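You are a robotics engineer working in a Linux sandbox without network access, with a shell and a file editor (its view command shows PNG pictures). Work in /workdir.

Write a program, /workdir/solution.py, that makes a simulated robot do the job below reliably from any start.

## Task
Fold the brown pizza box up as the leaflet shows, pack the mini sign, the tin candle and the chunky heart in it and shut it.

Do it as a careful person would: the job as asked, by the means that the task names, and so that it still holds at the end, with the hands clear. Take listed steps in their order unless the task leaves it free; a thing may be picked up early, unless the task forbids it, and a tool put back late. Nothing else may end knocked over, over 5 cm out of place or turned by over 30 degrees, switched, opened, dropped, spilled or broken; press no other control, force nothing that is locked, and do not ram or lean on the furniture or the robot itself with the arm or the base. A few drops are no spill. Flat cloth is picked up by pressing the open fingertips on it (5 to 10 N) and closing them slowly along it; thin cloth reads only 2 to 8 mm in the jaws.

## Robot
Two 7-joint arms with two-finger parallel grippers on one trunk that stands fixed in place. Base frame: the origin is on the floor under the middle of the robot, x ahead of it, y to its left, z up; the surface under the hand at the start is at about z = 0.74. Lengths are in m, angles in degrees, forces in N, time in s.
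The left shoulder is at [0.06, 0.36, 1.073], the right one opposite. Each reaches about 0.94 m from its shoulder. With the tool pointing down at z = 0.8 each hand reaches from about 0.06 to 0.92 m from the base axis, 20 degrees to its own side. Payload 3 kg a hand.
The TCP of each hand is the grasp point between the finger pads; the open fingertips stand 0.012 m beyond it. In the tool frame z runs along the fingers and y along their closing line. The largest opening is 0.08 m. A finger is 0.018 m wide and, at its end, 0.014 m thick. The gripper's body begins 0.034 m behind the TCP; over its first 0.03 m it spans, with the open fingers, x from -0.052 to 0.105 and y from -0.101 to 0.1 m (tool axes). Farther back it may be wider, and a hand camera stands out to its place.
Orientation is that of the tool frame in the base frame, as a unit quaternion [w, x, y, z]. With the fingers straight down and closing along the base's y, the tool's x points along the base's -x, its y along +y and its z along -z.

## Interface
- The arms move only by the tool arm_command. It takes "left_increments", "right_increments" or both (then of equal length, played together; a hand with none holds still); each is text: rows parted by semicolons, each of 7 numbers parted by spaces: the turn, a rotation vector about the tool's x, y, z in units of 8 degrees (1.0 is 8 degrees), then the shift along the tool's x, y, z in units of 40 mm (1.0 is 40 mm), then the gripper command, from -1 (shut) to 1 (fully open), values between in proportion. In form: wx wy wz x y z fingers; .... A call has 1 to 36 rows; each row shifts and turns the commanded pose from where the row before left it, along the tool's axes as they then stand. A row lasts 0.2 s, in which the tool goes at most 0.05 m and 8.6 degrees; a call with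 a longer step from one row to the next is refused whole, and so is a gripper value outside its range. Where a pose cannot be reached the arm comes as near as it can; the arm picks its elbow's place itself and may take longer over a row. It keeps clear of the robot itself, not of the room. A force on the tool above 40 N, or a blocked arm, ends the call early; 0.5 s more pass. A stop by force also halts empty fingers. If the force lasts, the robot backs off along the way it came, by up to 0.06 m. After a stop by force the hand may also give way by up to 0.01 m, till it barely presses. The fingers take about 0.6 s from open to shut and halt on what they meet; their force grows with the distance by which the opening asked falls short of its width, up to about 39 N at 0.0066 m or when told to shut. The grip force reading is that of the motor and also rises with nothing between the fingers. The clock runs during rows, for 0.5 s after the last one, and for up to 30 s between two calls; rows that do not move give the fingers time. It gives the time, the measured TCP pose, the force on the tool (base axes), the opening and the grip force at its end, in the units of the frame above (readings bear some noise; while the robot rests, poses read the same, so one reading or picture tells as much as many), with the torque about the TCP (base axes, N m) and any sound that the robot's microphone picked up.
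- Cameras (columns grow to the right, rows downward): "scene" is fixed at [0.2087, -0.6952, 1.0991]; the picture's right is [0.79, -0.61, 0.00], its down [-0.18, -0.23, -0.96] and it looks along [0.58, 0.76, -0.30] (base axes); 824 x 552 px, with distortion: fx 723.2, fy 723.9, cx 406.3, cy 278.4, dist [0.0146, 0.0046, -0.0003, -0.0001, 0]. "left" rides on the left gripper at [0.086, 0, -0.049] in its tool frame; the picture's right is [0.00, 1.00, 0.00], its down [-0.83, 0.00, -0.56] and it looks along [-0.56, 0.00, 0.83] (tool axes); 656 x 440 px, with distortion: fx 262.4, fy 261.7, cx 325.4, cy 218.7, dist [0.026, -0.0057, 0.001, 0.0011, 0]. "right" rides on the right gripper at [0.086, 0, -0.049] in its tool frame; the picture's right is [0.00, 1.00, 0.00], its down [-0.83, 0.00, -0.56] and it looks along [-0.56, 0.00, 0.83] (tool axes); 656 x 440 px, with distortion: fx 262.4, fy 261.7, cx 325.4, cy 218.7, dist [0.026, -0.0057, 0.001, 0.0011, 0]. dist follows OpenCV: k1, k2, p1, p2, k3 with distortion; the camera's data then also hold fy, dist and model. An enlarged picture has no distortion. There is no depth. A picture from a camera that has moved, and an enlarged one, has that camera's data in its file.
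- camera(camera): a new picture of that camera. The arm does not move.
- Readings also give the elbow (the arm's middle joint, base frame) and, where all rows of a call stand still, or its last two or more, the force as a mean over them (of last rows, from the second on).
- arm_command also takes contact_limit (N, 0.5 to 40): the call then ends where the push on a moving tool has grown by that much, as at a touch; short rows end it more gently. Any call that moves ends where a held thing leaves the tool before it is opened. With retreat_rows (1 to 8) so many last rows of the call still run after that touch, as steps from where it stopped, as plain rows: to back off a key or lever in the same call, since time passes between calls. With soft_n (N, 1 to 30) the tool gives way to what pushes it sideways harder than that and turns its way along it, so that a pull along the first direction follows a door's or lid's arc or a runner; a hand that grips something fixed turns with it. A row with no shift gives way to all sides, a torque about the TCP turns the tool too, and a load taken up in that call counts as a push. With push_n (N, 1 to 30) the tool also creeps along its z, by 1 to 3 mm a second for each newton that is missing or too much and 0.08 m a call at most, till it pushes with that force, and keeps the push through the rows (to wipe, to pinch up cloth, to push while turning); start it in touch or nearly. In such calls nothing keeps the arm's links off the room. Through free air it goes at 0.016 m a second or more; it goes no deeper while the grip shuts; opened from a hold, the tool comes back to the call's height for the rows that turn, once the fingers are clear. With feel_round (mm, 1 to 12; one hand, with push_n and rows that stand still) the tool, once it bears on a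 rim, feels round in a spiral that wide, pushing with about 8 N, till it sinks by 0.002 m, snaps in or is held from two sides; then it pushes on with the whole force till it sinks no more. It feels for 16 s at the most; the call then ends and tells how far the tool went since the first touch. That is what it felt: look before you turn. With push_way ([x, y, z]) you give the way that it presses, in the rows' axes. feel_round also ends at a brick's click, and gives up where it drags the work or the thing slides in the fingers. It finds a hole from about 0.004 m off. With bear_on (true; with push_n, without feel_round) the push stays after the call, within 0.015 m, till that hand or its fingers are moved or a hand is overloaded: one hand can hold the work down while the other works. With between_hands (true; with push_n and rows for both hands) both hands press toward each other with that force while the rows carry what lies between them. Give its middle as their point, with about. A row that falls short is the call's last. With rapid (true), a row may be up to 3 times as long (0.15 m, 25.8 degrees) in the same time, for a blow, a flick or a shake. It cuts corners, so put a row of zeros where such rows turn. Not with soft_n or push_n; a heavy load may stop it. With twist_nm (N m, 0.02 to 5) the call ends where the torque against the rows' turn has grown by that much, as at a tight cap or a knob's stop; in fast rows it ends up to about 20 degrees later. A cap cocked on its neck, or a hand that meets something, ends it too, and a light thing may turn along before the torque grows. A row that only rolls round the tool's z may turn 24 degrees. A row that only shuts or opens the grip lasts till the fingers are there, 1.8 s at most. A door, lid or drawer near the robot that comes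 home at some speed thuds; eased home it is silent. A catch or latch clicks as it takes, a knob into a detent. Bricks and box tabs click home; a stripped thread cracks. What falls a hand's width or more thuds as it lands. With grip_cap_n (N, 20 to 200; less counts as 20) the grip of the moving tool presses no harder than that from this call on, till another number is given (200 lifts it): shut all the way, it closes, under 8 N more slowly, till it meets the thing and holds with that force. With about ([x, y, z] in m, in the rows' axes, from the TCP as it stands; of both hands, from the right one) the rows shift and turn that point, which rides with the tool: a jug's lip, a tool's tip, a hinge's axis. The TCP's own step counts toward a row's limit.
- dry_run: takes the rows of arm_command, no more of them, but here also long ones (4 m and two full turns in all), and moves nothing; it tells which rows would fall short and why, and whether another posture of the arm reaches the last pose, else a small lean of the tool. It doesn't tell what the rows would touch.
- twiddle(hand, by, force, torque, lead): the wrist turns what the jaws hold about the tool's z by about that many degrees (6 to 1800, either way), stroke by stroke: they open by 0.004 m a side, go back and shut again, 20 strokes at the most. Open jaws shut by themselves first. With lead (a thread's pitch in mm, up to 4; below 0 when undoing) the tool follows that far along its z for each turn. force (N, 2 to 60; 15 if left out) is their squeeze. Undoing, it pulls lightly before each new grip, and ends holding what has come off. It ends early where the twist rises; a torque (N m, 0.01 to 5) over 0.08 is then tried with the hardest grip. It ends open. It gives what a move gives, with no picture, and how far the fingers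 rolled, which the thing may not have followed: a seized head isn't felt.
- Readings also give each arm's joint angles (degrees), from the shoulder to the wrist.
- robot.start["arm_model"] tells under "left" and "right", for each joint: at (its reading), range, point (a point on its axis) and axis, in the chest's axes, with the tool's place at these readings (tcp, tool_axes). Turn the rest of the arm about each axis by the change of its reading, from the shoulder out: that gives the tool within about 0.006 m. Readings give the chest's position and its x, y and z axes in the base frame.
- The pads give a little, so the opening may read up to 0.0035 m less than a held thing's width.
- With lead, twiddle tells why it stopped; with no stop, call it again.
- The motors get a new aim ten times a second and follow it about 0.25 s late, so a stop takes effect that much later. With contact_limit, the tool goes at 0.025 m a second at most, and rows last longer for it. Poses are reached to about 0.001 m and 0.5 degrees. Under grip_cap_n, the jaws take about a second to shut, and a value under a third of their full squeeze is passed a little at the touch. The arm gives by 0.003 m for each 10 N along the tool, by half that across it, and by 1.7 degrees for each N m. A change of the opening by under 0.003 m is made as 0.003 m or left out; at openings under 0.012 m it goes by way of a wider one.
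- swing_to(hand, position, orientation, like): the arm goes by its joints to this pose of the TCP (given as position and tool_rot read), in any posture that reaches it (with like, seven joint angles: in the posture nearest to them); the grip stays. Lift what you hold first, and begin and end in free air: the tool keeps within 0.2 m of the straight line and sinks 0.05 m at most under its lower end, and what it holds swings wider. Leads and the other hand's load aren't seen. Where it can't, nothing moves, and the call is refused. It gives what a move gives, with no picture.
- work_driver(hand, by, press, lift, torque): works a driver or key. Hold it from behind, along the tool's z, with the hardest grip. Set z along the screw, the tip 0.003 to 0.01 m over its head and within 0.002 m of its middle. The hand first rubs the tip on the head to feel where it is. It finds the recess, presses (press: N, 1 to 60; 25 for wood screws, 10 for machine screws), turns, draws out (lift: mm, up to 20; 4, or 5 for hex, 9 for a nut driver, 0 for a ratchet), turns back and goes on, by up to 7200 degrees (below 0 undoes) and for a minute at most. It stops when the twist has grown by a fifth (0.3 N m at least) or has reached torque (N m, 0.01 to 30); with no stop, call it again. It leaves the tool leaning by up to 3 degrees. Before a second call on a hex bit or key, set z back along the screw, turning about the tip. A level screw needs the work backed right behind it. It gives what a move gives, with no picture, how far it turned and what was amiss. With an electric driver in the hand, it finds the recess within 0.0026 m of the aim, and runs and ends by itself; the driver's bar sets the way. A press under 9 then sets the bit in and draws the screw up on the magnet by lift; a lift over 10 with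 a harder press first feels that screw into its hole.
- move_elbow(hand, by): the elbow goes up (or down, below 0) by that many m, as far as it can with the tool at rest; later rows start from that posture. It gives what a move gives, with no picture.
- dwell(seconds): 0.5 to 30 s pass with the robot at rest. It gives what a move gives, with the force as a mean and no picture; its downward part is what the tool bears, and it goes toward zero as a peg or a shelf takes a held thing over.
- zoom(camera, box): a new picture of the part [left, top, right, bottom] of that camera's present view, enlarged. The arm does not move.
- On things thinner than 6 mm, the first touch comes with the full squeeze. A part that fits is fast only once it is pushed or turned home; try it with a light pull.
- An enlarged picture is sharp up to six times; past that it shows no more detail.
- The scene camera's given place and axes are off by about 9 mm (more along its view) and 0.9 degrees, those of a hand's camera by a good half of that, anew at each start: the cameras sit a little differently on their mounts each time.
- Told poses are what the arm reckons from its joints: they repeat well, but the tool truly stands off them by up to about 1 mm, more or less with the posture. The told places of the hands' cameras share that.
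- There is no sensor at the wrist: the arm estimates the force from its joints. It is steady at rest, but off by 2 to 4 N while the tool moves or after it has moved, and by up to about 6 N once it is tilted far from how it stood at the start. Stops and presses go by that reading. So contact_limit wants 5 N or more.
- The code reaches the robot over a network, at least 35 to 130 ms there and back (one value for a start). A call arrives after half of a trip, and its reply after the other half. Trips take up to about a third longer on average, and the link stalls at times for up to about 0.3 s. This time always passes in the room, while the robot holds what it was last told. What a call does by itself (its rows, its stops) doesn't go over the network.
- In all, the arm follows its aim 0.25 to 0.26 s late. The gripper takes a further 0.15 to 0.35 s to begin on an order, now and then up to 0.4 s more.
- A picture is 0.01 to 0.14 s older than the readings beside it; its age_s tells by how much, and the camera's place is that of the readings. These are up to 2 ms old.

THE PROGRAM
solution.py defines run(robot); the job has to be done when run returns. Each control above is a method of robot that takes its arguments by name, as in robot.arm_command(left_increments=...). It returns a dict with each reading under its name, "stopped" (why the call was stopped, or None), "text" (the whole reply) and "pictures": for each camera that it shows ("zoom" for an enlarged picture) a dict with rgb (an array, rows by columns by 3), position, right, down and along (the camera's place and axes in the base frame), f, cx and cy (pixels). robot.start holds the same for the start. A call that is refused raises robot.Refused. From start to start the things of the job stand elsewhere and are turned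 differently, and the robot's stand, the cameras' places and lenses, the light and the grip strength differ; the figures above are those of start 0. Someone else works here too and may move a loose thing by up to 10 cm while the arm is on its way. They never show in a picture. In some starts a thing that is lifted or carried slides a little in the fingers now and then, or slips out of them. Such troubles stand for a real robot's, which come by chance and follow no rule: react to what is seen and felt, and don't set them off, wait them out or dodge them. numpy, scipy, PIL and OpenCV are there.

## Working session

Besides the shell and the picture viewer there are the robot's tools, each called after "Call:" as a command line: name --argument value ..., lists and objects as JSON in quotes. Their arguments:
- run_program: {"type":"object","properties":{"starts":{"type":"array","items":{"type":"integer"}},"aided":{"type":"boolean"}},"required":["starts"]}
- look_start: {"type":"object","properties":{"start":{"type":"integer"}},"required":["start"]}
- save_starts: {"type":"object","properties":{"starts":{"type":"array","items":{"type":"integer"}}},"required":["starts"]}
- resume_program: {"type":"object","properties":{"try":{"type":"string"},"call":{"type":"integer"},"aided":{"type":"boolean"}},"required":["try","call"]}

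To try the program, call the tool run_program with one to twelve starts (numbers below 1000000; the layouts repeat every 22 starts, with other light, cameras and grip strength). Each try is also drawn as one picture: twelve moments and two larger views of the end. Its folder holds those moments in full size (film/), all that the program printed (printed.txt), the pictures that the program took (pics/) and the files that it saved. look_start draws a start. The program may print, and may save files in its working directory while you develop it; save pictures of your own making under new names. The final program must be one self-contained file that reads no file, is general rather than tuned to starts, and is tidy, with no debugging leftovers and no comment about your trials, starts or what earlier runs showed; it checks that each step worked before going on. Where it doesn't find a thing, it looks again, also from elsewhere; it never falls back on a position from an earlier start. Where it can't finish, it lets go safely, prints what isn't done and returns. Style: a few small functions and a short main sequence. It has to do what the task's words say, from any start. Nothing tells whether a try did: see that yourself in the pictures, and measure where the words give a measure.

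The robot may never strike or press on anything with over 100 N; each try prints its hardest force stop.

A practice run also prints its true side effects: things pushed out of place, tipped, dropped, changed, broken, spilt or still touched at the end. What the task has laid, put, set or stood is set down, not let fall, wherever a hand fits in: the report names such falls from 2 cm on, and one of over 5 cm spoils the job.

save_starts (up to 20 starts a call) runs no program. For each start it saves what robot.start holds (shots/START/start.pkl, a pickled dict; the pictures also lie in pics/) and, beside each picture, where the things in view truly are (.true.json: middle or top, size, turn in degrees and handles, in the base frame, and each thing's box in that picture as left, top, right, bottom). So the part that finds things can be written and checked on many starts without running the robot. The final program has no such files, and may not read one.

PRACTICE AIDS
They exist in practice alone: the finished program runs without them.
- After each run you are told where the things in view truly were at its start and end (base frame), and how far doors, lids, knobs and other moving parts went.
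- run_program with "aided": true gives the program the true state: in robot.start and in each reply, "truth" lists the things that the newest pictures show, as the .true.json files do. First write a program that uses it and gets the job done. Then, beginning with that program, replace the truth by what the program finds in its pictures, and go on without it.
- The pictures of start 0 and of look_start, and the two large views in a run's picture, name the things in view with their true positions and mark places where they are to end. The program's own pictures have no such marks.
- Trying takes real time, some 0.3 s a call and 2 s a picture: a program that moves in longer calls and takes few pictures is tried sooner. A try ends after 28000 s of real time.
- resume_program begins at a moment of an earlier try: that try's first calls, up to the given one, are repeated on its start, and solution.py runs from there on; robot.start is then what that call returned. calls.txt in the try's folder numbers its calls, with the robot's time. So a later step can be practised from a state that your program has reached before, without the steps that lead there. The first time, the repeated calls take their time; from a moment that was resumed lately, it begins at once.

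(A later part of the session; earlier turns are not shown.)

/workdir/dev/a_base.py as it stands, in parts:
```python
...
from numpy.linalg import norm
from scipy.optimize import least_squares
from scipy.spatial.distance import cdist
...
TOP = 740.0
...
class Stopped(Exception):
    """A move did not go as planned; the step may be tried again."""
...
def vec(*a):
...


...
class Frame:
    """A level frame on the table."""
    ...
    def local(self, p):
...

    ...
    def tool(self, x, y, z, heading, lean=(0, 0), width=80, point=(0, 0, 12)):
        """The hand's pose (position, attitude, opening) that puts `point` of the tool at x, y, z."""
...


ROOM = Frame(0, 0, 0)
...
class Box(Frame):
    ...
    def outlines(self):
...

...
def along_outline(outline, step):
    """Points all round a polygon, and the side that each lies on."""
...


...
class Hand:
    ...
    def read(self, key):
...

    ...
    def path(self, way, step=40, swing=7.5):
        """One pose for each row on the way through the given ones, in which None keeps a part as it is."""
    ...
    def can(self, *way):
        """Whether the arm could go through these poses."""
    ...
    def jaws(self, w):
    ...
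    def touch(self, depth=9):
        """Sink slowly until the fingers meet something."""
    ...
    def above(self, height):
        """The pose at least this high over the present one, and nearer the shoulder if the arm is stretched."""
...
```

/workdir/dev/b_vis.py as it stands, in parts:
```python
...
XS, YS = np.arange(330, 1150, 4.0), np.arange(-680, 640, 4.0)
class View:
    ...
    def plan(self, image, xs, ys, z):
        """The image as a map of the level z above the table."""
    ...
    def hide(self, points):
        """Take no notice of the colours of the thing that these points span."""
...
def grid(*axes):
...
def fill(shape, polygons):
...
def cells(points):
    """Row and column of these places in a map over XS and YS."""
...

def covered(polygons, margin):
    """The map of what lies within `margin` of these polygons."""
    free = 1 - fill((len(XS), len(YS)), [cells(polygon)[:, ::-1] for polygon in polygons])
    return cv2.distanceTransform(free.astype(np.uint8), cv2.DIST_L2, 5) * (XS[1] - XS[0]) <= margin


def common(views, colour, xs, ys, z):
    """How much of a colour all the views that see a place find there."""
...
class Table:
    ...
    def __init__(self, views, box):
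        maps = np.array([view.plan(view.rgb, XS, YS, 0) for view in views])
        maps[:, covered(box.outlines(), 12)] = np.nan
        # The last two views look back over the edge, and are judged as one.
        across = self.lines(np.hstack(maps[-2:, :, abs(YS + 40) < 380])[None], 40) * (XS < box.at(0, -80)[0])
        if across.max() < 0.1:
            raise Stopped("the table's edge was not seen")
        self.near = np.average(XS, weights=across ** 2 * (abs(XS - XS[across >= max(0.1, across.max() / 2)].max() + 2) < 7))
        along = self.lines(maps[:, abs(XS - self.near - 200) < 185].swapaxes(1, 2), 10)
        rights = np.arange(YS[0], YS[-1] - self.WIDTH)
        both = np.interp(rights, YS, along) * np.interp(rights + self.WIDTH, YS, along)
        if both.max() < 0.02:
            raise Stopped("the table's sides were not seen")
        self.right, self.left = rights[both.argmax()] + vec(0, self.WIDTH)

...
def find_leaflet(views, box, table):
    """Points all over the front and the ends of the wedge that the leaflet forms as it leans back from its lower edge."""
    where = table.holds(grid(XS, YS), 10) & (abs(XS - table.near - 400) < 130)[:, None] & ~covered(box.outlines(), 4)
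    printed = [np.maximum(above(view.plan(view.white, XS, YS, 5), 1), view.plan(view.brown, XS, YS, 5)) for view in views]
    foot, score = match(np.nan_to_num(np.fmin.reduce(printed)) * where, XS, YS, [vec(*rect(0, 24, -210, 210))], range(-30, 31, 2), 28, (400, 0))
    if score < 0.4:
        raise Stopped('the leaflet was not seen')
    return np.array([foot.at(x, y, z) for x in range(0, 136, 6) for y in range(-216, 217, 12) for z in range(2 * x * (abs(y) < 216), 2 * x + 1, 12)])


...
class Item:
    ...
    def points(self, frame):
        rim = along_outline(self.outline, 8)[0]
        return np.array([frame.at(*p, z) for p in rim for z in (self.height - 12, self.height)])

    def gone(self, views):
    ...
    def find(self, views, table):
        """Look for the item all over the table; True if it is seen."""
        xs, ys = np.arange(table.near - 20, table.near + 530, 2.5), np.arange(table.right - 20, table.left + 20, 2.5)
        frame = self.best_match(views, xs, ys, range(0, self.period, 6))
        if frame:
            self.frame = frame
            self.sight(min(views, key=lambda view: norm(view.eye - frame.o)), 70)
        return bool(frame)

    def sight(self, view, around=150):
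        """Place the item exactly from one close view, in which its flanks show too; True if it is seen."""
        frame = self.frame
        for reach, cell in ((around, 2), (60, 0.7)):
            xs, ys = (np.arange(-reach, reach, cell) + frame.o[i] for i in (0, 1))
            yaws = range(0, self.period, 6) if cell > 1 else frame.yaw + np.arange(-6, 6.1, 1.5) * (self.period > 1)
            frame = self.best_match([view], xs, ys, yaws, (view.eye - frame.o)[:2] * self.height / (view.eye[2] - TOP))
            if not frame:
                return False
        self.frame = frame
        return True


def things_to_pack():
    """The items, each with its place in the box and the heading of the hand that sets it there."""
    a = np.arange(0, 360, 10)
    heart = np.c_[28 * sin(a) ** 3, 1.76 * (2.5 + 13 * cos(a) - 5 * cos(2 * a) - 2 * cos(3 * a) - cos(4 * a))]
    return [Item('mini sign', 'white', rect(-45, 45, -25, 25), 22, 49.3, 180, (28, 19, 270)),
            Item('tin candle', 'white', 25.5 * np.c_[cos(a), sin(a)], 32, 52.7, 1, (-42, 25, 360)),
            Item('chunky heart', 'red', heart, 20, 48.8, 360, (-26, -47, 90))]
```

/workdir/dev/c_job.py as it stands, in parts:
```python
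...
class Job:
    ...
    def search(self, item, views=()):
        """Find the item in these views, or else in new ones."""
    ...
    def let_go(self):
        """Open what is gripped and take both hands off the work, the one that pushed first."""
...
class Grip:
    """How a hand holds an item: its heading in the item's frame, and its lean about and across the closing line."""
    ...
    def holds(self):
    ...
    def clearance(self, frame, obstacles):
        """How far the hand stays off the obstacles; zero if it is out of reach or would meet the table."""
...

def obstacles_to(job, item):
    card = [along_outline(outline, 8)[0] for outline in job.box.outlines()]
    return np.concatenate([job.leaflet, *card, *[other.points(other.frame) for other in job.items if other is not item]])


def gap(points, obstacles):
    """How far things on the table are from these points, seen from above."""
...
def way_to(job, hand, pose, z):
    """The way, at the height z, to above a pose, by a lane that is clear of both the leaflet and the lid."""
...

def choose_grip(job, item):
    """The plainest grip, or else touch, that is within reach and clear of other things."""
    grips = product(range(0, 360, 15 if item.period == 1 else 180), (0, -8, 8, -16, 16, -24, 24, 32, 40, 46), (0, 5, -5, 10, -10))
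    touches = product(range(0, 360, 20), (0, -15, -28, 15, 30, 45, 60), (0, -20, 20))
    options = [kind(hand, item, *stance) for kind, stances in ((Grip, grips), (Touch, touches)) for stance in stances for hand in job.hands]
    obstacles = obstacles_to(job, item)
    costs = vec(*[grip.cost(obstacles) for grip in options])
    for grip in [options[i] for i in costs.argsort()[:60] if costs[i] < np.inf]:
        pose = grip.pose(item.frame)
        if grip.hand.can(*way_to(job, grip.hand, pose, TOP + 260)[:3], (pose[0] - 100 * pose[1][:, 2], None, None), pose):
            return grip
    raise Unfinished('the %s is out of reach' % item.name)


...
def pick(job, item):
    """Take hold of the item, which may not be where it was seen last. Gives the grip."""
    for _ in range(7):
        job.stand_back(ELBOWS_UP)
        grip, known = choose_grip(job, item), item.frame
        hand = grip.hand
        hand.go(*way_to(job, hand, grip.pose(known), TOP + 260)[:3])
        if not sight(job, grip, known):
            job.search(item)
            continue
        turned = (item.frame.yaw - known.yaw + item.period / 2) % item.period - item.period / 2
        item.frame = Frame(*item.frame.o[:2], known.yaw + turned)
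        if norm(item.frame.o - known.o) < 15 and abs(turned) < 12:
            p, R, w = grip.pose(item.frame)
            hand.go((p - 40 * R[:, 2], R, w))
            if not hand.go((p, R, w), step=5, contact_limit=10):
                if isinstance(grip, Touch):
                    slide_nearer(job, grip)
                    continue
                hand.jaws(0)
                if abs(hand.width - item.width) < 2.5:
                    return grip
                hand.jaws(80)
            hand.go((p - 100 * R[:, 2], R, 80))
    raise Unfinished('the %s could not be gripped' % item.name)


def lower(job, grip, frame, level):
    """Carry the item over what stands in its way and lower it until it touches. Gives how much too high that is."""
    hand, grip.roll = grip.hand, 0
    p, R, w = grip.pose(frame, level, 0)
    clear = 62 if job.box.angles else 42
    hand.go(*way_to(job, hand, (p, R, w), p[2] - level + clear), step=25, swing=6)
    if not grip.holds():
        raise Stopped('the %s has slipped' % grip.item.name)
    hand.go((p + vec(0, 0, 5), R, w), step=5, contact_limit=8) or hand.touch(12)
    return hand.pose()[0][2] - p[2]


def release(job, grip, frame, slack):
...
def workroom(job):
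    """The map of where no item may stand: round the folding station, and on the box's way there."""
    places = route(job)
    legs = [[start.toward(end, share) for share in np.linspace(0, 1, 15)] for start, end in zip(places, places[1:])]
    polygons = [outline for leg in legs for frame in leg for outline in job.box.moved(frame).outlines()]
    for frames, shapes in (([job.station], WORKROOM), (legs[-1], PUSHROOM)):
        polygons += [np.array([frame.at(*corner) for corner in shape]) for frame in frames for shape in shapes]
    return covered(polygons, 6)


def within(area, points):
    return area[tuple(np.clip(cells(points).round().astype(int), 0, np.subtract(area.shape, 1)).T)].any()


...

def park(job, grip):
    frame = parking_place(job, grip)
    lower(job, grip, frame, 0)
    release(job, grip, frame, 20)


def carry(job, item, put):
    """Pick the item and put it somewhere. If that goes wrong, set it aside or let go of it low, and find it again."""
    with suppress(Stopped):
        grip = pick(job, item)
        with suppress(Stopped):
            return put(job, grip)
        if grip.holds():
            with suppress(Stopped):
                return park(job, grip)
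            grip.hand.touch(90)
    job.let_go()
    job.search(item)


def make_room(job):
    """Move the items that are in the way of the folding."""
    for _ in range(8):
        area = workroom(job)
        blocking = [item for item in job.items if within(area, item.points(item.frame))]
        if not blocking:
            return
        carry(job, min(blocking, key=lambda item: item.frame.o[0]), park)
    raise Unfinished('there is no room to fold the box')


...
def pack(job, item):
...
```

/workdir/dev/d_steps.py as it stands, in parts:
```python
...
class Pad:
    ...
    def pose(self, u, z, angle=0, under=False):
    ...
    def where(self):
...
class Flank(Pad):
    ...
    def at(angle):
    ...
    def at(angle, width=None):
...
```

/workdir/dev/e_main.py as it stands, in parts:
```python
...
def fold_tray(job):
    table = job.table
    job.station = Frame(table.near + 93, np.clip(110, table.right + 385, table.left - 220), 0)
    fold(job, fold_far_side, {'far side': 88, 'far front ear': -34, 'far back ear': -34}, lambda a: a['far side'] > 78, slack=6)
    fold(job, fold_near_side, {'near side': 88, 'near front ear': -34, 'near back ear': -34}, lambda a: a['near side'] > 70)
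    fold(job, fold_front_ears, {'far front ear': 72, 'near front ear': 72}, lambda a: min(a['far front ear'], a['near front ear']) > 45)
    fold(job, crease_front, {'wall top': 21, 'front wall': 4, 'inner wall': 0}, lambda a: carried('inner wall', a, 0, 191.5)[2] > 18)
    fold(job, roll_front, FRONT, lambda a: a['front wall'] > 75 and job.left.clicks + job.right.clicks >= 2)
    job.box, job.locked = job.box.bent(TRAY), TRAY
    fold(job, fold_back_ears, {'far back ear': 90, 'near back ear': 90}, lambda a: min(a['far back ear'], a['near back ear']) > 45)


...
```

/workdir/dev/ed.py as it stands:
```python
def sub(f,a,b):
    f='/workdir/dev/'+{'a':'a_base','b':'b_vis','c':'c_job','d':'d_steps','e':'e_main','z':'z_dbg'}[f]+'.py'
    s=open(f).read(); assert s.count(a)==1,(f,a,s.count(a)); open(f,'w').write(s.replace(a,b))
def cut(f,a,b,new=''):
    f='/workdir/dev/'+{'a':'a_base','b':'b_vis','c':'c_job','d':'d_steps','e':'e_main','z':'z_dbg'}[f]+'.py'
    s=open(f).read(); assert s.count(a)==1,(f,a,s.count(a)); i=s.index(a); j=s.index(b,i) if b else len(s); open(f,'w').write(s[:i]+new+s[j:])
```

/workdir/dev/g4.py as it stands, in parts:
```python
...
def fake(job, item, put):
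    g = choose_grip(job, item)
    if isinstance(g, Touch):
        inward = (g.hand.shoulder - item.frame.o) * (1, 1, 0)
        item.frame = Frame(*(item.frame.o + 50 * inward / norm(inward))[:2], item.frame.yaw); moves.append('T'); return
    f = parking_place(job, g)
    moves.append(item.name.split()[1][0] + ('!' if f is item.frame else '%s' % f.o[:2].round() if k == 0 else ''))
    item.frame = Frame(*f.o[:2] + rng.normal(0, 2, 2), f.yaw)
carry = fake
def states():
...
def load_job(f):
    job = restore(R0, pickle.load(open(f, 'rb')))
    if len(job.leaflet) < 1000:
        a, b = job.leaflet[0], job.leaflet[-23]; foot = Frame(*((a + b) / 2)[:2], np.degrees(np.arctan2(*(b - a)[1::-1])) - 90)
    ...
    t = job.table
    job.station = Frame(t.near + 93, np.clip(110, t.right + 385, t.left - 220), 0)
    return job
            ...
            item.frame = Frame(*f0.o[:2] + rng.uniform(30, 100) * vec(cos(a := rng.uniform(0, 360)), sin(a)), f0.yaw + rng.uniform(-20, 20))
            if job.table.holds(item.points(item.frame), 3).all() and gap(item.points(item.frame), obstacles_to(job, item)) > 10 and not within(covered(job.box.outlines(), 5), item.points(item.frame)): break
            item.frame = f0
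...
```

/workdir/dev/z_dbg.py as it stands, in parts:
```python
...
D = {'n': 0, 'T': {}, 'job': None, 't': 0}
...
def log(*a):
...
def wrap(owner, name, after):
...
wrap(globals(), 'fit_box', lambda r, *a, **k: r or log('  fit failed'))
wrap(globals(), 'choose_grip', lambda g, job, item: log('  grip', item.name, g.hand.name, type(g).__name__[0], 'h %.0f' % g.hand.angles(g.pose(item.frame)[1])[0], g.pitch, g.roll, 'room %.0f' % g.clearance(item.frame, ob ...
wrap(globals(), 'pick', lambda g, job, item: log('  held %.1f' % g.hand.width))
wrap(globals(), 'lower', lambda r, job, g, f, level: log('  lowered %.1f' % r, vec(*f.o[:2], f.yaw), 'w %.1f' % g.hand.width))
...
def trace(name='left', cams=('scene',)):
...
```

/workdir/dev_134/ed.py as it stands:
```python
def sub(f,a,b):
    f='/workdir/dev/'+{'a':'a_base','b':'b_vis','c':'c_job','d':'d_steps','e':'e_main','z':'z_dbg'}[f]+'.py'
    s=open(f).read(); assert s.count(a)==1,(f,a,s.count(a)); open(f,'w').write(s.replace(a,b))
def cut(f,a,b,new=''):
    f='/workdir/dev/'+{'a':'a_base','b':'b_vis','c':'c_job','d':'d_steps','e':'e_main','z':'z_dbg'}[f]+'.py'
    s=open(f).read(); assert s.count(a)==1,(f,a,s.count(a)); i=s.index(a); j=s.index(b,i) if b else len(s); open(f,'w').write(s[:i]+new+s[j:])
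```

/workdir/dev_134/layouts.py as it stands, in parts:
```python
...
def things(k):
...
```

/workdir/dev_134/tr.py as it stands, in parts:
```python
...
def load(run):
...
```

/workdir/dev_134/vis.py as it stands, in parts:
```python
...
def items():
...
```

View /tmp/a.png

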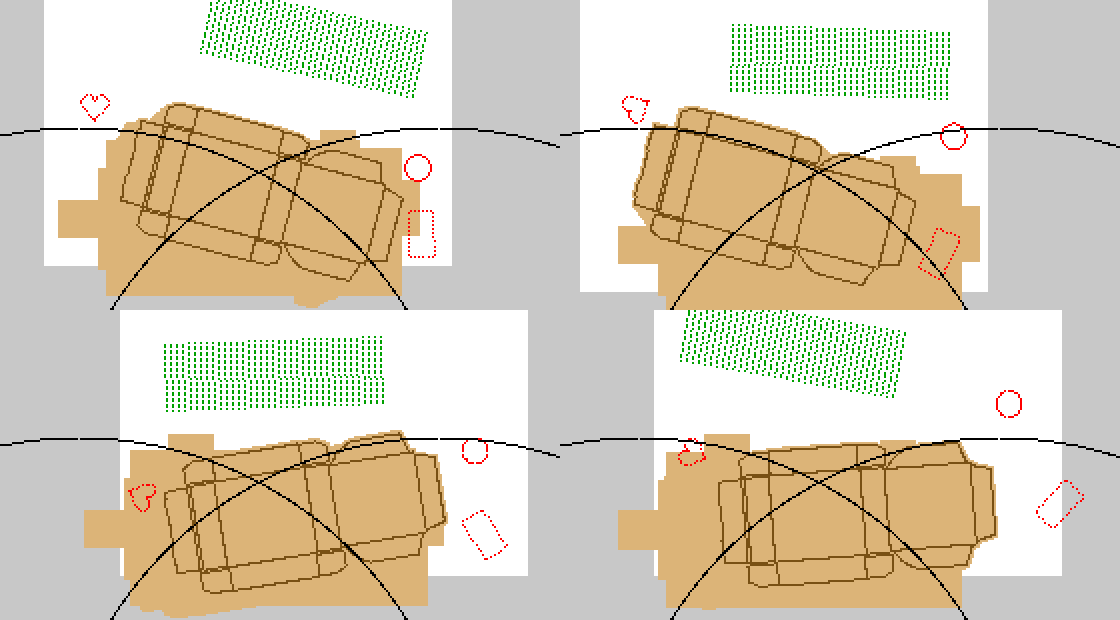

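```bash
cd /workdir; python3 - <<'E'
exec(open('/workdir/dev/ed.py').read())
sub('b', '''def covered(polygons, margin):
    """The map of what lies within `margin` of these polygons."""
    free = 1 - fill((len(XS), len(YS)), [cells(polygon)[:, ::-1] for polygon in polygons])
    return cv2.distanceTransform(free.astype(np.uint8), cv2.DIST_L2, 5) * (XS[1] - XS[0]) <= margin
''', '''def distances(polygons):
    """The map of how far each place is from these polygons."""
    free = 1 - fill((len(XS), len(YS)), [cells(polygon)[:, ::-1] for polygon in polygons])
    return cv2.distanceTransform(free.astype(np.uint8), cv2.DIST_L2, 5) * (XS[1] - XS[0])
''')
sub('b', "maps[:, covered(box.outlines(), 12)] = np.nan", "maps[:, distances(box.outlines()) <= 12] = np.nan")
sub('b', "& ~covered(box.outlines(), 4)", "& (distances(box.outlines()) > 4)")
sub('c', '''    """The map of where no item may stand: round the folding station, and on the box's way there."""''',
 '''    """The map of distances from where no item may stand: round the folding station, and on the box's way there."""''')
sub('c', "    return covered(polygons, 6)\n", "    return distances(polygons)\n")
cut('c', "def within(area, points):", "def park(job, grip):", '''def least(plan, points):
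    return plan[tuple(np.clip(cells(points).round().astype(int), 0, np.subtract(plan.shape, 1)).T)].min()


def parking_place(job, grip):
    """The nearest place out of the way at which the item can be set down, and later taken with an upright hand."""
    item, hand, obstacles, room = grip.item, grip.hand, obstacles_to(job, grip.item), workroom(job)
    places = grid(XS, YS)[::2, ::2]
    places = places[job.table.holds(places, 24) & (room[::2, ::2] > 30) & (norm(places - hand.shoulder[:2], axis=-1) < 785)]
    costs = norm(places - item.frame.o[:2], axis=1) + 10 * np.maximum(norm(places - hand.shoulder[:2], axis=1) - 765, 0)
    options = sorted((cost + abs(by) / 2, *place, item.frame.yaw + by) for cost, place in zip(costs, places) for by in range(-180, 180, 20))
    for margin in (25, 15, 9):
        for frame in (Frame(*pose) for _, *pose in options):
            points = item.points(frame)
            if least(room, points) < 13 or not job.table.holds(points, -5).all() or gap(points, obstacles) < margin + 10:
                continue
            held, upright = Grip(hand, item, grip.heading, grip.pitch), Grip(hand, item, grip.heading)
            if min(held.clearance(frame, obstacles), upright.clearance(frame, obstacles)) > margin:
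                if hand.can(*way_to(job, hand, held.pose(frame), TOP + 70), held.pose(frame)):
                    return frame
    return item.frame


''')
sub('c', """        area = workroom(job)
        blocking = [item for item in job.items if within(area, item.points(item.frame))]""", """        room = workroom(job)
        blocking = [item for item in job.items if least(room, item.points(item.frame)) < 6]""")
sub('b', """        rim = along_outline(self.outline, 8)[0]
        return np.array([frame.at(*p, z) for p in rim for z in (self.height - 12, self.height)])
""", """        rim = along_outline(self.outline, 8)[0]
        return np.c_[np.tile(rim, (2, 1)), np.repeat((self.height - 12, self.height), len(rim))] @ frame.R.T + frame.o
""")
E
sed -i 's/not within(covered(job.box.outlines(), 5), item.points(item.frame))/least(distances(job.box.outlines()), item.points(item.frame)) > 5/' dev/g4.py; grep -n "covered\|within(" dev/[a-e]_*.py dev/z_dbg.py;  timeout 550 python3 dev/g4.py 10
```

```text
0 yaw -15 s[ 618. -360.]c[ 762. -320.] sc sch sc sc sc sch sc sc s 1.0s
1 yaw -29 h[810. 296.] h h h h h h - - h 0.2s
2 yaw -15 s!s!s!s!s!s!s!s!FAIL s!s!s!s!s!s!s!s!FAIL s!s!s!s!s!s!s!s!FAIL s!s!s!s!s!s!s!s!FAIL s!s!s!s!s!s!s!s!FAIL s!s!s!s!s!s!s!s!FAIL sc sc s!s!s!s!s!s!s!s!FAIL s!s!s!s!s!s!s!s!FAIL 12.5s
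3 yaw 4 c[ 482. -336.]h[626. 384.] ch ch h ch hc ch ch ch ch 1.3s
4 yaw 5 c[ 538. -360.] c c c ch - c c c c 0.8s
5 yaw 9 h!h!h!h!h!h!h!h!FAIL h!h!h!h!h!h!h!h!FAIL h!h!h!h!h!h!h!h!FAIL h!h!h!h!h!h!h!h!FAIL h!h!h!h!h!h!h!h!FAIL h!h!h!h!h!h!h!h!FAIL h!h!h!h!h!h!h!h!FAIL h!h!h!h!h!h!h!h!FAIL h!h!h!h!h!h!h!h!FAIL h!h!h!h!h!h!h!h!FAIL 2.4s
6 yaw 3 s[ 658. -344.] s s s s s sh s s s 0.4s
7 yaw 5 h[834. 296.] h h h - h h h h h 0.3s
8 yaw 7 h[738. 280.] h h h h sh h h h h 0.4s
9 yaw 12 s[ 754. -256.] s s s s s s s s s 0.4s
10 yaw 22 h[626. 360.]s[ 570. -360.] hs sh sh hs sh hs sh hs hs 0.7s
11 yaw 23 s[ 530. -344.]h[682. 352.] sh sh sh sh sh sh sh sh sh 0.6s
12 yaw 18 c[ 778. -408.]h[786. 320.] ch c c c c c c ch ch 2.3s
13 yaw -32 s[ 714. -344.]h[786. 312.] sh hs s s sh sh h h sh 0.5s
14 yaw -4 - - - - - - - - - - 0.0s
15 yaw -5 c[ 482. -336.] ch c ch c c c ch c c 1.1s
16 yaw 3 s[ 482. -344.] sh s s s s s s s s 0.4s
17 yaw 18 s[ 554. -360.]h[794. 264.] sh sh sh sh sh sh sh sh sh 0.6s
18 yaw 8 s[ 658. -344.]h[634. 368.] sh hs sh hs s sh sh sh sh 0.6s
19 yaw 6 s[ 498. -360.]h[730. 280.] sh sh sh s s sh sh sh sh 0.6s
20 yaw -4 s[ 618. -384.] s s - s s sh s s sh 0.3s
21 yaw 4 h[730. 352.] h h h h h h h ch h 0.4s
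```

```bash
cd /workdir; python3 - <<'E'
exec(open('/workdir/dev/ed.py').read())
cut('c', "def parking_place(job, grip):", "def carry(job, item, put):", '''def parking_place(job, grip):
    """The nearest place out of the way to set the item down on, and the grip to do it with.

    It is best taken later with an upright hand. Where room is short, the hand tilts a little to reach further."""
    item, hand, obstacles, room = grip.item, grip.hand, obstacles_to(job, grip.item), workroom(job)
    places = grid(XS, YS)[::2, ::2]
    places = places[job.table.holds(places, 24) & (room[::2, ::2] > 30) & (norm(places - hand.shoulder[:2], axis=-1) < 815)]
    costs = norm(places - item.frame.o[:2], axis=1) + 10 * np.maximum(norm(places - hand.shoulder[:2], axis=1) - 765, 0)
    options = sorted((cost + abs(by) / 2, *place, item.frame.yaw + by) for cost, place in zip(costs, places) for by in range(-180, 180, 20))
    for margin, tilt in ((25, 0), (15, 0), (9, 0), (9, -8), (9, 8)):
        held, later = Grip(hand, item, grip.heading, grip.pitch + tilt), Grip(hand, item, grip.heading, tilt)
        for frame in (Frame(*pose) for _, *pose in options):
            points, pose = item.points(frame), held.pose(frame)
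            if (least(room, points) > 13 and job.table.holds(points, -5).all() and gap(points, obstacles) > margin + 10
                    and min(held.clearance(frame, obstacles), later.clearance(frame, obstacles)) > margin
                    and hand.can(*way_to(job, hand, pose, TOP + 70), pose)):
                return frame, held
    return item.frame, grip


def park(job, grip):
    frame, grip = parking_place(job, grip)
    lower(job, grip, frame, 0)
    release(job, grip, frame, 20)


''')
E
sed -i "s/    f = parking_place(job, g)/    f, g2 = parking_place(job, g); moves.append('t' * (g2.pitch != g.pitch))/" dev/g4.py;  timeout 550 python3 dev/g4.py 24 0 2 5 7
```

```text
0 yaw -15 s[ 618. -360.]c[ 762. -320.] sc sch sc sc sc sch sc sc s s sc sc sc sch sc sc sc sc sch s s sc sc 1.0s
```

```bash
cd /workdir; timeout 100 python3 dev/g4.py 2 2 5 7; echo rc $?
```

```text
rc 124
```

```bash
cd /workdir; cat > /tmp/p2.py <<'E'
import sys
src = open('/workdir/dev/g4.py').read().split('for n, f in states():')[0]
sys.argv = ['', '1']; exec(src)
for n, k in ((2, 0), (5, 2)):
    job = load_job(dict(states())[n]); item = job.items[k]
    g = choose_grip(job, item)
    t0 = time.time(); f, g2 = parking_place(job, g); print(n, f.o, f.yaw, g.pitch, g2.pitch, time.time() - t0, f is item.frame)
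    item.frame = f
    print(least(workroom(job), item.points(f)), [least(workroom(job), i.points(i.frame)) for i in job.items])
E
timeout 250 python3 /tmp/p2.py
```

```text
2 [ 581.2 -241.6  740. ] 154.5 0 0 6.6662917137146 True
0.0 [np.float64(0.0), np.float64(56.0), np.float64(26.3627986907959)]
5 [842. 248. 740.] 197.5 0 -8 0.7736411094665527 False
16.0 [np.float64(36.0), np.float64(55.15039825439453), np.float64(16.0)]
```

```bash
cd /workdir; python3 - <<'E'
exec(open('/workdir/dev/ed.py').read())
sub('e', "np.clip(110, table.right + 385, table.left - 220), 0)", "min(np.clip(table.right + 480, 110, 140), table.left - 220), 0)")
sub('c', """            points, pose = item.points(frame), held.pose(frame)
            if (least(room, points) > 13 and job.table.holds(points, -5).all() and gap(points, obstacles) > margin + 10
                    and min(held.clearance(frame, obstacles), later.clearance(frame, obstacles)) > margin
                    and hand.can(*way_to(job, hand, pose, TOP + 70), pose)):
                return frame, held
""", """            points = item.points(frame)
            if (least(room, points) > 13 and job.table.holds(points, -5).all() and gap(points, obstacles) > margin + 10
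                    and held.clearance(frame, obstacles) > margin and later.clearance(frame, obstacles) > margin
                    and hand.can(*way_to(job, hand, held.pose(frame), TOP + 70), held.pose(frame))):
                return frame, held
""")
E
sed -i 's/np.clip(110, t.right + 385, t.left - 220)/min(np.clip(t.right + 480, 110, 140), t.left - 220)/' dev/g4.py; timeout 500 python3 dev/g4.py 16 2 5 7 9
```

```text
2 yaw -15 s[ 818. -176.] s s s s sc s s s s s s sc s s s 2.0s
5 yaw 9 th[842. 248.] th th th th th th th th th th th th th th th 1.0s
7 yaw 5 h[834. 296.] h h h h - h h h - h h - h h h 0.2s
9 yaw 12 s[ 754. -256.] s s s s s s s s s s s s s s s 0.4s
```

```bash
cd /workdir; python3 - <<'E'
import sys,glob,re,numpy as np
sys.path.insert(0,'dev')
from tr import load
n_runs=0
for d in sorted(glob.glob('runs/1[0-4]*_start*/trace.pkl')):
    run=d.split('/')[1]
    T=load(run)
    if not T or T[0][0]>3: continue
    c=[(n,w,kw,r) for n,w,kw,r in T if ' lower:' in ' '+w]
    if not c: continue
    n_runs+=1
    slips=[(n,[round(x*1000) for x in r[[k for k in kw if 'incr' in k][0].split('_')[0]+'_position']],r['stopped'][11:17]) for n,w,kw,r in c if r['stopped'] and 'held' in r['stopped']]
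    low=[l.split()[2] for l in open('runs/%s/log.txt'%run) if 'lowered' in l and abs(float(l.split()[2]))>2]
    print(run,len(c),slips or '',low or '',end=' | ')
print(n_runs)
E
```

```text
106_start0 3   | 106_start1 3   | 106_start11 18   | 109_start6 3   | 114_start12 6   | 114_start6 3   | 118_start6 3   | 124_start10 18   | 124_start14 9  ['25.5', '5.3'] | 124_start6 13 [(341, [824, -314, 827], 'row 4 ')]  | 125_start13 19   | 125_start14 13   | 125_start5 12   | 125_start7 15   | 125_start8 24   | 125_start9 15   | 127_start0 12  ['5.5'] | 127_start2 15   | 127_start20 15   | 127_start21 3   | 127_start4 3   | 127_start8 15   | 134_start1 13   | 134_start11 21   | 134_start12 15   | 134_start15 16   | 134_start3 6   | 134_start4 13   | 136_start16 15   | 136_start17 26 [(33, [668, 268, 803], 'row 8 ')]  | 136_start18 21   | 136_start30 15   | 136_start41 16   | 136_start42 15   | 141_start22 24  ['5.6'] | 141_start25 15  ['5.0'] | 141_start26 13  ['2.3'] | 141_start35 7 [(33, [642, 307, 803], 'row 8 ')]  | 141_start36 10 [(332, [670, 44, 824], 'row 36')]  | 141_start37 3   | 141_start40 18   | 141_start43 15   | 42
```

```bash
cd /workdir; rm -rf dev_141; mkdir dev_141; cp dev/[a-ez]_*.py dev_141; python3 - <<'E'
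exec(open('/workdir/dev/ed.py').read())
sub('b', '''        self.frame = frame
        return True


def things_to_pack():''', '''        self.frame = frame
        return True

    def patch(self, views, box):
        """What shows of the item in or beside the box, however it lies: its points at the height where the views agree best."""
        xs, ys = (np.arange(-110, 110, 2.0) + self.frame.o[i] for i in (0, 1))
        patches = []
        for z in range(16, 66, 3):
            points = grid(xs, ys, [TOP + z])[:, :, 0]
            level = np.where(abs(box.local(points)[..., :2]).max(2) < 84, 0.7, 1)
            labels, count = ndimage.label(ndimage.binary_closing(common(views, self.colour, xs, ys, z) > level, iterations=2))
            patches += [points[labels == label] for label in range(1, count + 1) if 100 < (labels == label).sum() < 1500]
        return max(patches, key=lambda points: len(points) * (200 + points[0, 2] - TOP), default=None)


def things_to_pack():''')
sub('a', "from scipy.optimize import", "from scipy import ndimage\nfrom scipy.optimize import")
sub('b', "(28, 19, 270)", "(-28, 19, 270)")
sub('b', "(-42, 25, 360)", "(42, 25, 360)")
sub('b', "(-26, -47, 90)", "(26, -47, 90)")
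sub('c', '''def obstacles_to(job, item):''', '''class Snatch(Grip):
    """A grip across the patch that shows of a fallen item."""

    def __init__(self, hand, item, heading, pitch, roll, patch):
        super().__init__(hand, item, heading, pitch, roll)
        _, across, z = item.frame.sub(0, 0, heading).local(patch).T
        self.opening, self.height = 2 * abs(across).max() + 14, max(9, z[0] - 14)
        self.penalty += 4 * self.opening if self.opening < 80 else np.inf

    def holds(self):
        return self.hand.w == 0 and self.hand.width > 15


def obstacles_to(job, item):''')
sub('c', '''def choose_grip(job, item):
    """The plainest grip, or else touch, that is within reach and clear of other things."""
    grips = product(range(0, 360, 15 if item.period == 1 else 180), (0, -8, 8, -16, 16, -24, 24, 32, 40, 46), (0, 5, -5, 10, -10))
    touches = product(range(0, 360, 20), (0, -15, -28, 15, 30, 45, 60), (0, -20, 20))
    options = [kind(hand, item, *stance) for kind, stances in ((Grip, grips), (Touch, touches)) for stance in stances for hand in job.hands]
    obstacles''', '''def ways_to_take(job, item):
    grips = product(range(0, 360, 15 if item.period == 1 else 180), (0, -8, 8, -16, 16, -24, 24, 32, 40, 46), (0, 5, -5, 10, -10))
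    touches = product(range(0, 360, 20), (0, -15, -28, 15, 30, 45, 60), (0, -20, 20))
    return [kind(hand, item, *stance) for kind, stances in ((Grip, grips), (Touch, touches)) for stance in stances for hand in job.hands]


def choose_grip(job, item, options):
    """The plainest of these that is within reach and clear of other things."""
    obstacles''')
sub('c', "choose_grip(job, item), item.frame", "choose_grip(job, item, ways_to_take(job, item)), item.frame")
sub('c', "or hand.touch(12)\n    return hand.pose()", "or hand.touch(45)\n    return hand.pose()")
sub('c', "and the grip to do it with.", "and the tilt to do it with.")
sub('c', "                return frame, held\n    return item.frame, grip", "                return frame, tilt\n    return item.frame, 0")
sub('c', "    frame, grip = parking_place(job, grip)\n", "    frame, tilt = parking_place(job, grip)\n    grip.pitch += tilt\n")
cut('c', "def carry(job, item, put):", "def make_room(job):", '''def retrieve(job, hand, item):
    """Lift out an item that has fallen into the box or against it, and set it on the table."""
    for _ in range(3):
        views = []
        for heading in (-90, 0, 90):
            hand.go(hand.above(170), ROOM.tool(*item.frame.o[:2], 170, 180 - 60 * hand.side + heading))
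            views.append(job.view(hand))
        for view, other in product(views, job.packed):
            view.hide(other.points(other.frame))
        patch = item.patch(views, job.box)
        if patch is None:
            return
        item.frame = Frame(*cv2.minAreaRect(patch[:, :2].astype(np.float32))[0], 0)
        grip = choose_grip(job, item, [Snatch(hand, item, *stance, patch) for stance in product(range(0, 360, 10), (0, -12, 12), (0, -10, 10))])
        p, R, w = grip.pose(item.frame)
        hand.go((p - 100 * R[:, 2], R, w), (p - 50 * R[:, 2], R, w))
        hand.go((p, R, w), step=4, contact_limit=7)
        hand.jaws(0)
        if grip.holds():
            return park(job, grip)
        hand.jaws(w)


def carry(job, item, put):
    """Pick the item and put it somewhere. If that goes wrong, set it aside or let go of it low, and find it again."""
    with suppress(Stopped):
        grip = pick(job, item)
        with suppress(Stopped):
            return put(job, grip)
        if grip.holds():
            with suppress(Stopped):
                return park(job, grip)
            grip.hand.touch(90)
        elif job.locked and norm((grip.hand.p - job.box.o)[:2]) < 170:
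            item.frame = Frame(*grip.hand.p[:2], 0)
            grip.hand.jaws(80)
            with suppress(Unfinished):
                retrieve(job, grip.hand, item)
    job.let_go()
    job.search(item)


''')
sub('z', "lambda g, job, item: log('  grip'", "lambda g, job, item, o: log('  grip'")
sub('z', "wrap(globals(), 'pick',", """wrap(Item, 'patch', lambda r, item, views, box: log('  patch', None if r is None else (len(r), box.local(r.mean(0))), 'true', item.name in D['T'] and box.local(vec(*D['T'][item.name]['centre']) * 1000)))
wrap(globals(), 'pick',""")
E
sed -i "s/choose_grip(job, item)/choose_grip(job, item, ways_to_take(job, item))/; s/f, g2 = parking_place(job, g); moves.append('t' \* (g2.pitch != g.pitch))/f, tilt = parking_place(job, g); moves.append('t' * (tilt != 0))/" dev/g3.py dev/g4.py
sh dev/build res 141_start36 265 <<'E'
DROPS = {'mini sign': [(0, 0, 0), (60, -10, 0)], 'tin candle': [(75, 5, 0), (20, 15, 0)], 'chunky heart': [(-70, 80, 0), (-20, 45, 0)]}
_lower = lower
def lower(job, grip, frame, level):
    item, hand = grip.item, grip.hand
    if level == 3 and DROPS[item.name]:
        x, y, _ = DROPS[item.name].pop(0)
        p, R, w = grip.pose(frame, level, 0)
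        q = job.box.at(x, y); 
        hand.go(*way_to(job, hand, (q, R, w), p[2] - level + 62), step=25, swing=6)
        log('DROP', item.name, x, y)
        hand.jaws(80); hand.jaws(0)
        raise Stopped('slipped')
    return _lower(job, grip, frame, level)
def go(job):
    for item in job.items:
        pack(job, item)
    job.let_go()
E
```

```text
(no output)
```

Call:
resume_program --try "141_start36" --call 265 --aided true

```text
start 36: the program ran to its end; ended at 930 s after 191 calls; force stops 0; side effects: order candle was dropped, not set down; order sign was dropped, not set down; mini sign was let fall 6 cm into its place; tin candle was let fall 5 cm into its place; picture: runs/147_start36/film.png
truly, at the start (base frame, m): brown pizza box middle [0.695, 0.056, 0.741], turned 176.0 degrees; mini sign middle [0.637, -0.411, 0.751], turned 47.0 degrees; brown pizza box inside top [0.695, 0.054, 0.743], turned 176.0 degrees; tin candle middle [0.736, -0.363, 0.756], turned -15.0 degrees; chunky heart middle [0.905, 0.314, 0.75], turned 3.0 degrees; brown pizza box lid flap middle [0.671, -0.275, 0.741], turned to 0.0 degrees (shut 90.0, open 0.0); brown pizza box right lid wing middle [0.578, -0.166, 0.741], turned to 0.0 degrees (shut 90.0, open 0.0); brown pizza box lid middle [0.679, -0.17, 0.741], turned to 0.0 degrees (shut 90.0, open 0.0); brown pizza box right front ear middle [0.593, 0.181, 0.741], turned to -0.0 degrees (shut 90.0, open 0.0); brown pizza box right side middle [0.585, 0.064, 0.741], turned to 0.0 degrees (shut 90.0, open 0.0); brown pizza box right back ear middle [0.577, -0.051, 0.741], turned to 0.0 degrees (shut 90.0, open 0.0); brown pizza box left lid wing middle [0.779, -0.18, 0.741], turned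 to 0.0 degrees (shut 90.0, open 0.0); brown pizza box front wall middle [0.703, 0.172, 0.741], turned to -0.0 degrees (shut 90.0, open 0.0); brown pizza box back wall middle [0.687, -0.059, 0.741], turned to -0.0 degrees (shut 90.0, open 0.0); brown pizza box wall top middle [0.705, 0.199, 0.741], turned to -0.0 degrees (shut 90.0, open 0.0); brown pizza box inner wall middle [0.707, 0.226, 0.741], turned to 0.0 degrees (shut 90.0, open 0.0)
truly, at the end (base frame, m): brown pizza box middle [0.633, 0.046, 0.741], turned 121.0 degrees; mini sign middle [0.632, 0.048, 0.754], turned 32.0 degrees; brown pizza box inside top [0.631, 0.045, 0.743], turned 121.0 degrees; tin candle middle [0.659, 0.013, 0.769], turned 30.0 degrees; chunky heart middle [0.905, 0.314, 0.75], turned 3.0 degrees; tea towel middle [0.708, -0.607, 0.757], its own corners [[0.834, -0.605, 0.742], [0.739, -0.597, 0.741], [0.585, -0.675, 0.741], [0.657, -0.566, 0.755]], 19% lying open
truly, parts that move: brown pizza box lid flap turns from 90 (shut) to 0 (open) degrees: 0 at the start, 0 to 172 on the way, 94.6 at the end; brown pizza box right lid wing turns from 90 (shut) to 0 (open) degrees: 0 at the start, 0 to 92.4 on the way, 48.1 at the end; brown pizza box lid turns from 90 (shut) to 0 (open) degrees: 0 at the start, -1.2 to 25.9 on the way, 15.9 at the end; brown pizza box right front ear turns from 90 (shut) to 0 (open) degrees: -0 at the start, -74.2 to 100.5 on the way, 89.6 at the end; brown pizza box right side turns from 90 (shut) to 0 (open) degrees: 0 at the start, 0 to 159.7 on the way, 89.1 at the end; brown pizza box right back ear turns from 90 (shut) to 0 (open) degrees: 0 at the start, -74.1 to 87.2 on the way, 86.7 at the end; brown pizza box left lid wing turns from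 90 (shut) to 0 (open) degrees: 0 at the start, 0 to 103.1 on the way, 54.2 at the end; brown pizza box front wall turns from 90 (shut) to 0 (open) degrees: -0 at the start, -0.1 to 92 on the way, 89.4 at the end
267/647s   grip mini sign right G h 226 0 0 room 47
270/651s   sight mini sign True [ 636.2 -409.6   46.5] err [-0.8  1.4 -0.5]
273/657s   held 49.1
274/664s DROP mini sign 0 0
276/668s   STOP slipped 
283/680s   patch (1087, array([-1.4,  0.5, 22. ])) true [-0.4  0.6 14. ]
291/691s   searched mini sign [636.8  43.7  31.5] err [ 3.8 -2.3  0.5]
294/694s  look [632.9  45.5 -59.5] err [-0.2 -0.2  0. ] 
296/699s   grip tin candle right G h 240 0 0 room 196
299/703s   sight tin candle True [ 733.5 -362.1    0. ] err [-2.5  0.9  0. ]
302/708s   held 52.4
303/713s DROP tin candle 75 5
305/717s   STOP slipped 
312/732s   patch (217, array([41.9,  4.3, 55. ])) true [40.8  5.2 30. ]
313/732s   grip tin candle right S h 300 0 0 room 19
317/742s   STOP the right hand fell short [array([0., 0., 0.]), array([0., 0., 0.])]
319/746s   STOP the right hand fell short [array([0., 0., 0.]), array([0., 0., 0.])]
337/769s   searched tin candle [658.3  -7.5   0. ] err [ -0.7 -20.5   0. ]
340/772s  look [633.   45.2 -59.6] err [-0.  -0.5 -0.1] 
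342/777s   grip tin candle right G h 285 0 0 room 8
345/783s   sight tin candle False [658.3  -7.5   0. ] err [ -0.7 -20.5   0. ]
351/792s   searched tin candle [670.8   5.    0. ] err [11.8 -8.   0. ]
353/793s   grip tin candle left G h 120 0 0 room 8
356/799s   sight tin candle False [670.8   5.    0. ] err [11.8 -8.   0. ]
368/814s   searched tin candle [658.3  -7.5   0. ] err [ -0.7 -20.5   0. ]
371/818s   grip tin candle right G h 285 0 0 room 8
374/824s   sight tin candle False [658.3  -7.5   0. ] err [ -0.7 -20.5   0. ]
386/841s   searched tin candle [658.3  -5.    0. ] err [ -0.7 -18.    0. ]
388/842s   grip tin candle left G h 120 0 0 room 8
391/848s   sight tin candle False [658.3  -5.    0. ] err [ -0.7 -18.    0. ]
415/877s   searched tin candle [660.8  -5.    0. ] err [  1.8 -18.    0. ]
418/880s   grip tin candle left G h 120 0 0 room 8
421/886s   sight tin candle False [660.8  -5.    0. ] err [  1.8 -18.    0. ]
427/893s   searched tin candle [670.8   5.    0. ] err [11.8 -8.   0. ]
429/895s   grip tin candle left G h 120 0 0 room 8
432/902s   sight tin candle False [670.8   5.    0. ] err [11.8 -8.   0. ]
Not done the tin candle was not found
```

```bash
cd /workdir; python3 dev/tr.py 147_start36 313 320 | cut -c1-260; ls runs/147_start36/pics | grep png | sed -n '1,16p' | tr '\n' ' '
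```

```text
314 retrieve:934 _g:1530 r 6 [] L [660. 430. 271.] F[0. 0. 0.] w80 R [657.  11. 104.] F[-2.  1. -1.] w49 
315 retrieve:935 _g:1530 r 13 ['contact_limit'] L [660. 430. 271.] F[-0.  0.  0.] w80 R [658.  11.  55.] F[-2. -1. -0.] w49 
316 jaws:241 _g:1530 r 5 [] L [660. 430. 272.] F[-0. -0. -1.] w80 R [661.  13.  68.] F[-3.  1. 22.] w0 
317 jaws:241 _g:1530 r 5 [] L [660. 430. 271.] F[-1. -0. -0.] w80 R [660.  13.  67.] F[-2.  1.  0.] w48 
318 leave:264 _g:1530 l 2 [] L [660. 430. 271.] F[-0. -0.  0.] w80 R [660.  13.  67.] F[-2.  1.  0.] w48 
319 leave:264 _g:1530 r 4 [] L [660. 430. 271.] F[ 0. -1. -0.] w80 R [658.  12. 118.] F[-1.  1. -2.] w48 
320 _fresh:1512 views:625 lr 22 [] L [520. 200. 292.] F[ 0. -0. -1.] w80 R [ 519. -240.  292.] F[-0.  0. -2.] w80 
312_right.png 317_right.png 327_right.png 329_right.png 331_right.png 335_left.png 336_right.png 338_left.png 339_right.png 342_left.png 343_right.png 348_right.png 357_right.png 359_right.png 362_right.png 371_left.png 
```

```bash
cd /workdir; python3 - <<'E'
exec(open('/workdir/dev/ed.py').read())
sub('c', "2 * abs(across).max() + 14, max(9, z[0] - 14)", "max(2 * abs(across).max(), item.width) + 14, max(12, z[0] - 14)")
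E
cat > /tmp/drop.txt <<'E'
_lower = lower
def lower(job, grip, frame, level):
    item, hand = grip.item, grip.hand
    if level == 3 and DROPS[item.name]:
        x, y = DROPS[item.name].pop(0)
        p, R, w = grip.pose(frame, level, 0)
        q = job.box.at(x, y); 
        hand.go(*way_to(job, hand, (q, R, w), p[2] - level + 62), step=25, swing=6)
        log('DROP', item.name, x, y)
        hand.jaws(80); hand.jaws(0)
        raise Stopped('slipped')
    return _lower(job, grip, frame, level)
_log = log
def log(*a):
    D['echo'] = not (a[0].startswith('  sight') and a[2] or a[0].startswith(' look') or a[0].startswith('  STOP') and 'slipped' in a[1] or a[0].startswith('  grip') and ' G' in ' '.join(map(str, a[:4]))[10:] or 'held' in a[0] and not D.get('sn'))
    D['sn'] = a[0].startswith('  grip') and a[3] == 'S'
    _log(*a)
def go(job):
    for item in job.items:
        pack(job, item)
    job.let_go()
E
(echo "DROPS = {'mini sign': [(0, 0), (65, -10)], 'tin candle': [(42, 25)], 'chunky heart': [(-65, 72), (-20, 45), (20, 10)]}"; cat /tmp/drop.txt) | sh dev/build res 141_start36 265
```

```text
(no output)
```

Call:
resume_program --try "141_start36" --call 265 --aided true

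```text
start 36: the program ran to its end; ended at 784 s after 90 calls; force stops 0; side effects: mini sign was let fall 5 cm into its place; picture: runs/148_start36/film.png
truly, at the start (base frame, m): brown pizza box middle [0.695, 0.056, 0.741], turned 176.0 degrees; mini sign middle [0.637, -0.411, 0.751], turned 47.0 degrees; brown pizza box inside top [0.695, 0.054, 0.743], turned 176.0 degrees; tin candle middle [0.736, -0.363, 0.756], turned -15.0 degrees; chunky heart middle [0.905, 0.314, 0.75], turned 3.0 degrees; brown pizza box lid flap middle [0.671, -0.275, 0.741], turned to 0.0 degrees (shut 90.0, open 0.0); brown pizza box right lid wing middle [0.578, -0.166, 0.741], turned to 0.0 degrees (shut 90.0, open 0.0); brown pizza box lid middle [0.679, -0.17, 0.741], turned to 0.0 degrees (shut 90.0, open 0.0); brown pizza box right front ear middle [0.593, 0.181, 0.741], turned to -0.0 degrees (shut 90.0, open 0.0); brown pizza box right side middle [0.585, 0.064, 0.741], turned to 0.0 degrees (shut 90.0, open 0.0); brown pizza box right back ear middle [0.577, -0.051, 0.741], turned to 0.0 degrees (shut 90.0, open 0.0); brown pizza box left lid wing middle [0.779, -0.18, 0.741], turned to 0.0 degrees (shut 90.0, open 0.0); brown pizza box front wall middle [0.703, 0.172, 0.741], turned to -0.0 degrees (shut 90.0, open 0.0); brown pizza box back wall middle [0.687, -0.059, 0.741], turned to -0.0 degrees (shut 90.0, open 0.0); brown pizza box wall top middle [0.705, 0.199, 0.741], turned to -0.0 degrees (shut 90.0, open 0.0); brown pizza box inner wall middle [0.707, 0.226, 0.741], turned to 0.0 degrees (shut 90.0, open 0.0)
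truly, at the end (base frame, m): brown pizza box middle [0.633, 0.046, 0.741], turned 121.0 degrees; mini sign middle [0.646, 0.003, 0.768], turned 30.0 degrees; brown pizza box inside top [0.631, 0.045, 0.743], turned 121.0 degrees; tin candle middle [0.736, -0.363, 0.756], turned -15.0 degrees; chunky heart middle [0.905, 0.314, 0.75], turned 3.0 degrees; tea towel middle [0.708, -0.607, 0.757], its own corners [[0.834, -0.605, 0.742], [0.739, -0.597, 0.741], [0.585, -0.675, 0.741], [0.657, -0.566, 0.755]], 19% lying open
truly, parts that move: brown pizza box lid flap turns from 90 (shut) to 0 (open) degrees: 0 at the start, 0 to 94.6 on the way, 94.6 at the end; brown pizza box right lid wing turns from 90 (shut) to 0 (open) degrees: 0 at the start, 0 to 48.1 on the way, 48.1 at the end; brown pizza box lid turns from 90 (shut) to 0 (open) degrees: 0 at the start, 0 to 15.9 on the way, 15.9 at the end; brown pizza box right front ear turns from 90 (shut) to 0 (open) degrees: -0 at the start, -0 to 89.6 on the way, 89.6 at the end; brown pizza box right side turns from 90 (shut) to 0 (open) degrees: 0 at the start, 0 to 89.1 on the way, 89.1 at the end; brown pizza box right back ear turns from 90 (shut) to 0 (open) degrees: 0 at the start, 0 to 86.7 on the way, 86.7 at the end; brown pizza box left lid wing turns from 90 (shut) to 0 (open) degrees: 0 at the start, 0 to 54.2 on the way, 54.2 at the end; brown pizza box front wall turns from 90 (shut) to 0 (open) degrees: -0 at the start, -0 to 89.4 on the way, 89.4 at the end
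274/658s    stopped in row 5 (right hand): the held thing left the tool;
274/658s   STOP stopped in row 5 (right hand): the held thing left the tool; the commanded pose is now the measured one 
282/669s   searched mini sign [ 639.1 -412.2   49.5] err [-1.9  0.8 -0.5]
294/692s DROP mini sign 65 -10
303/708s   patch (486, array([ 42.5, -10.4,  49. ])) true [ 43.1 -10.3  28. ]
323/735s   searched mini sign [ 905.8 -435.     0. ] err [ 259.8 -438.   -30. ]
331/751s   sight mini sign False [ 905.8 -435.     0. ] err [ 259.8 -438.   -30. ]
Not done the mini sign was not found
```

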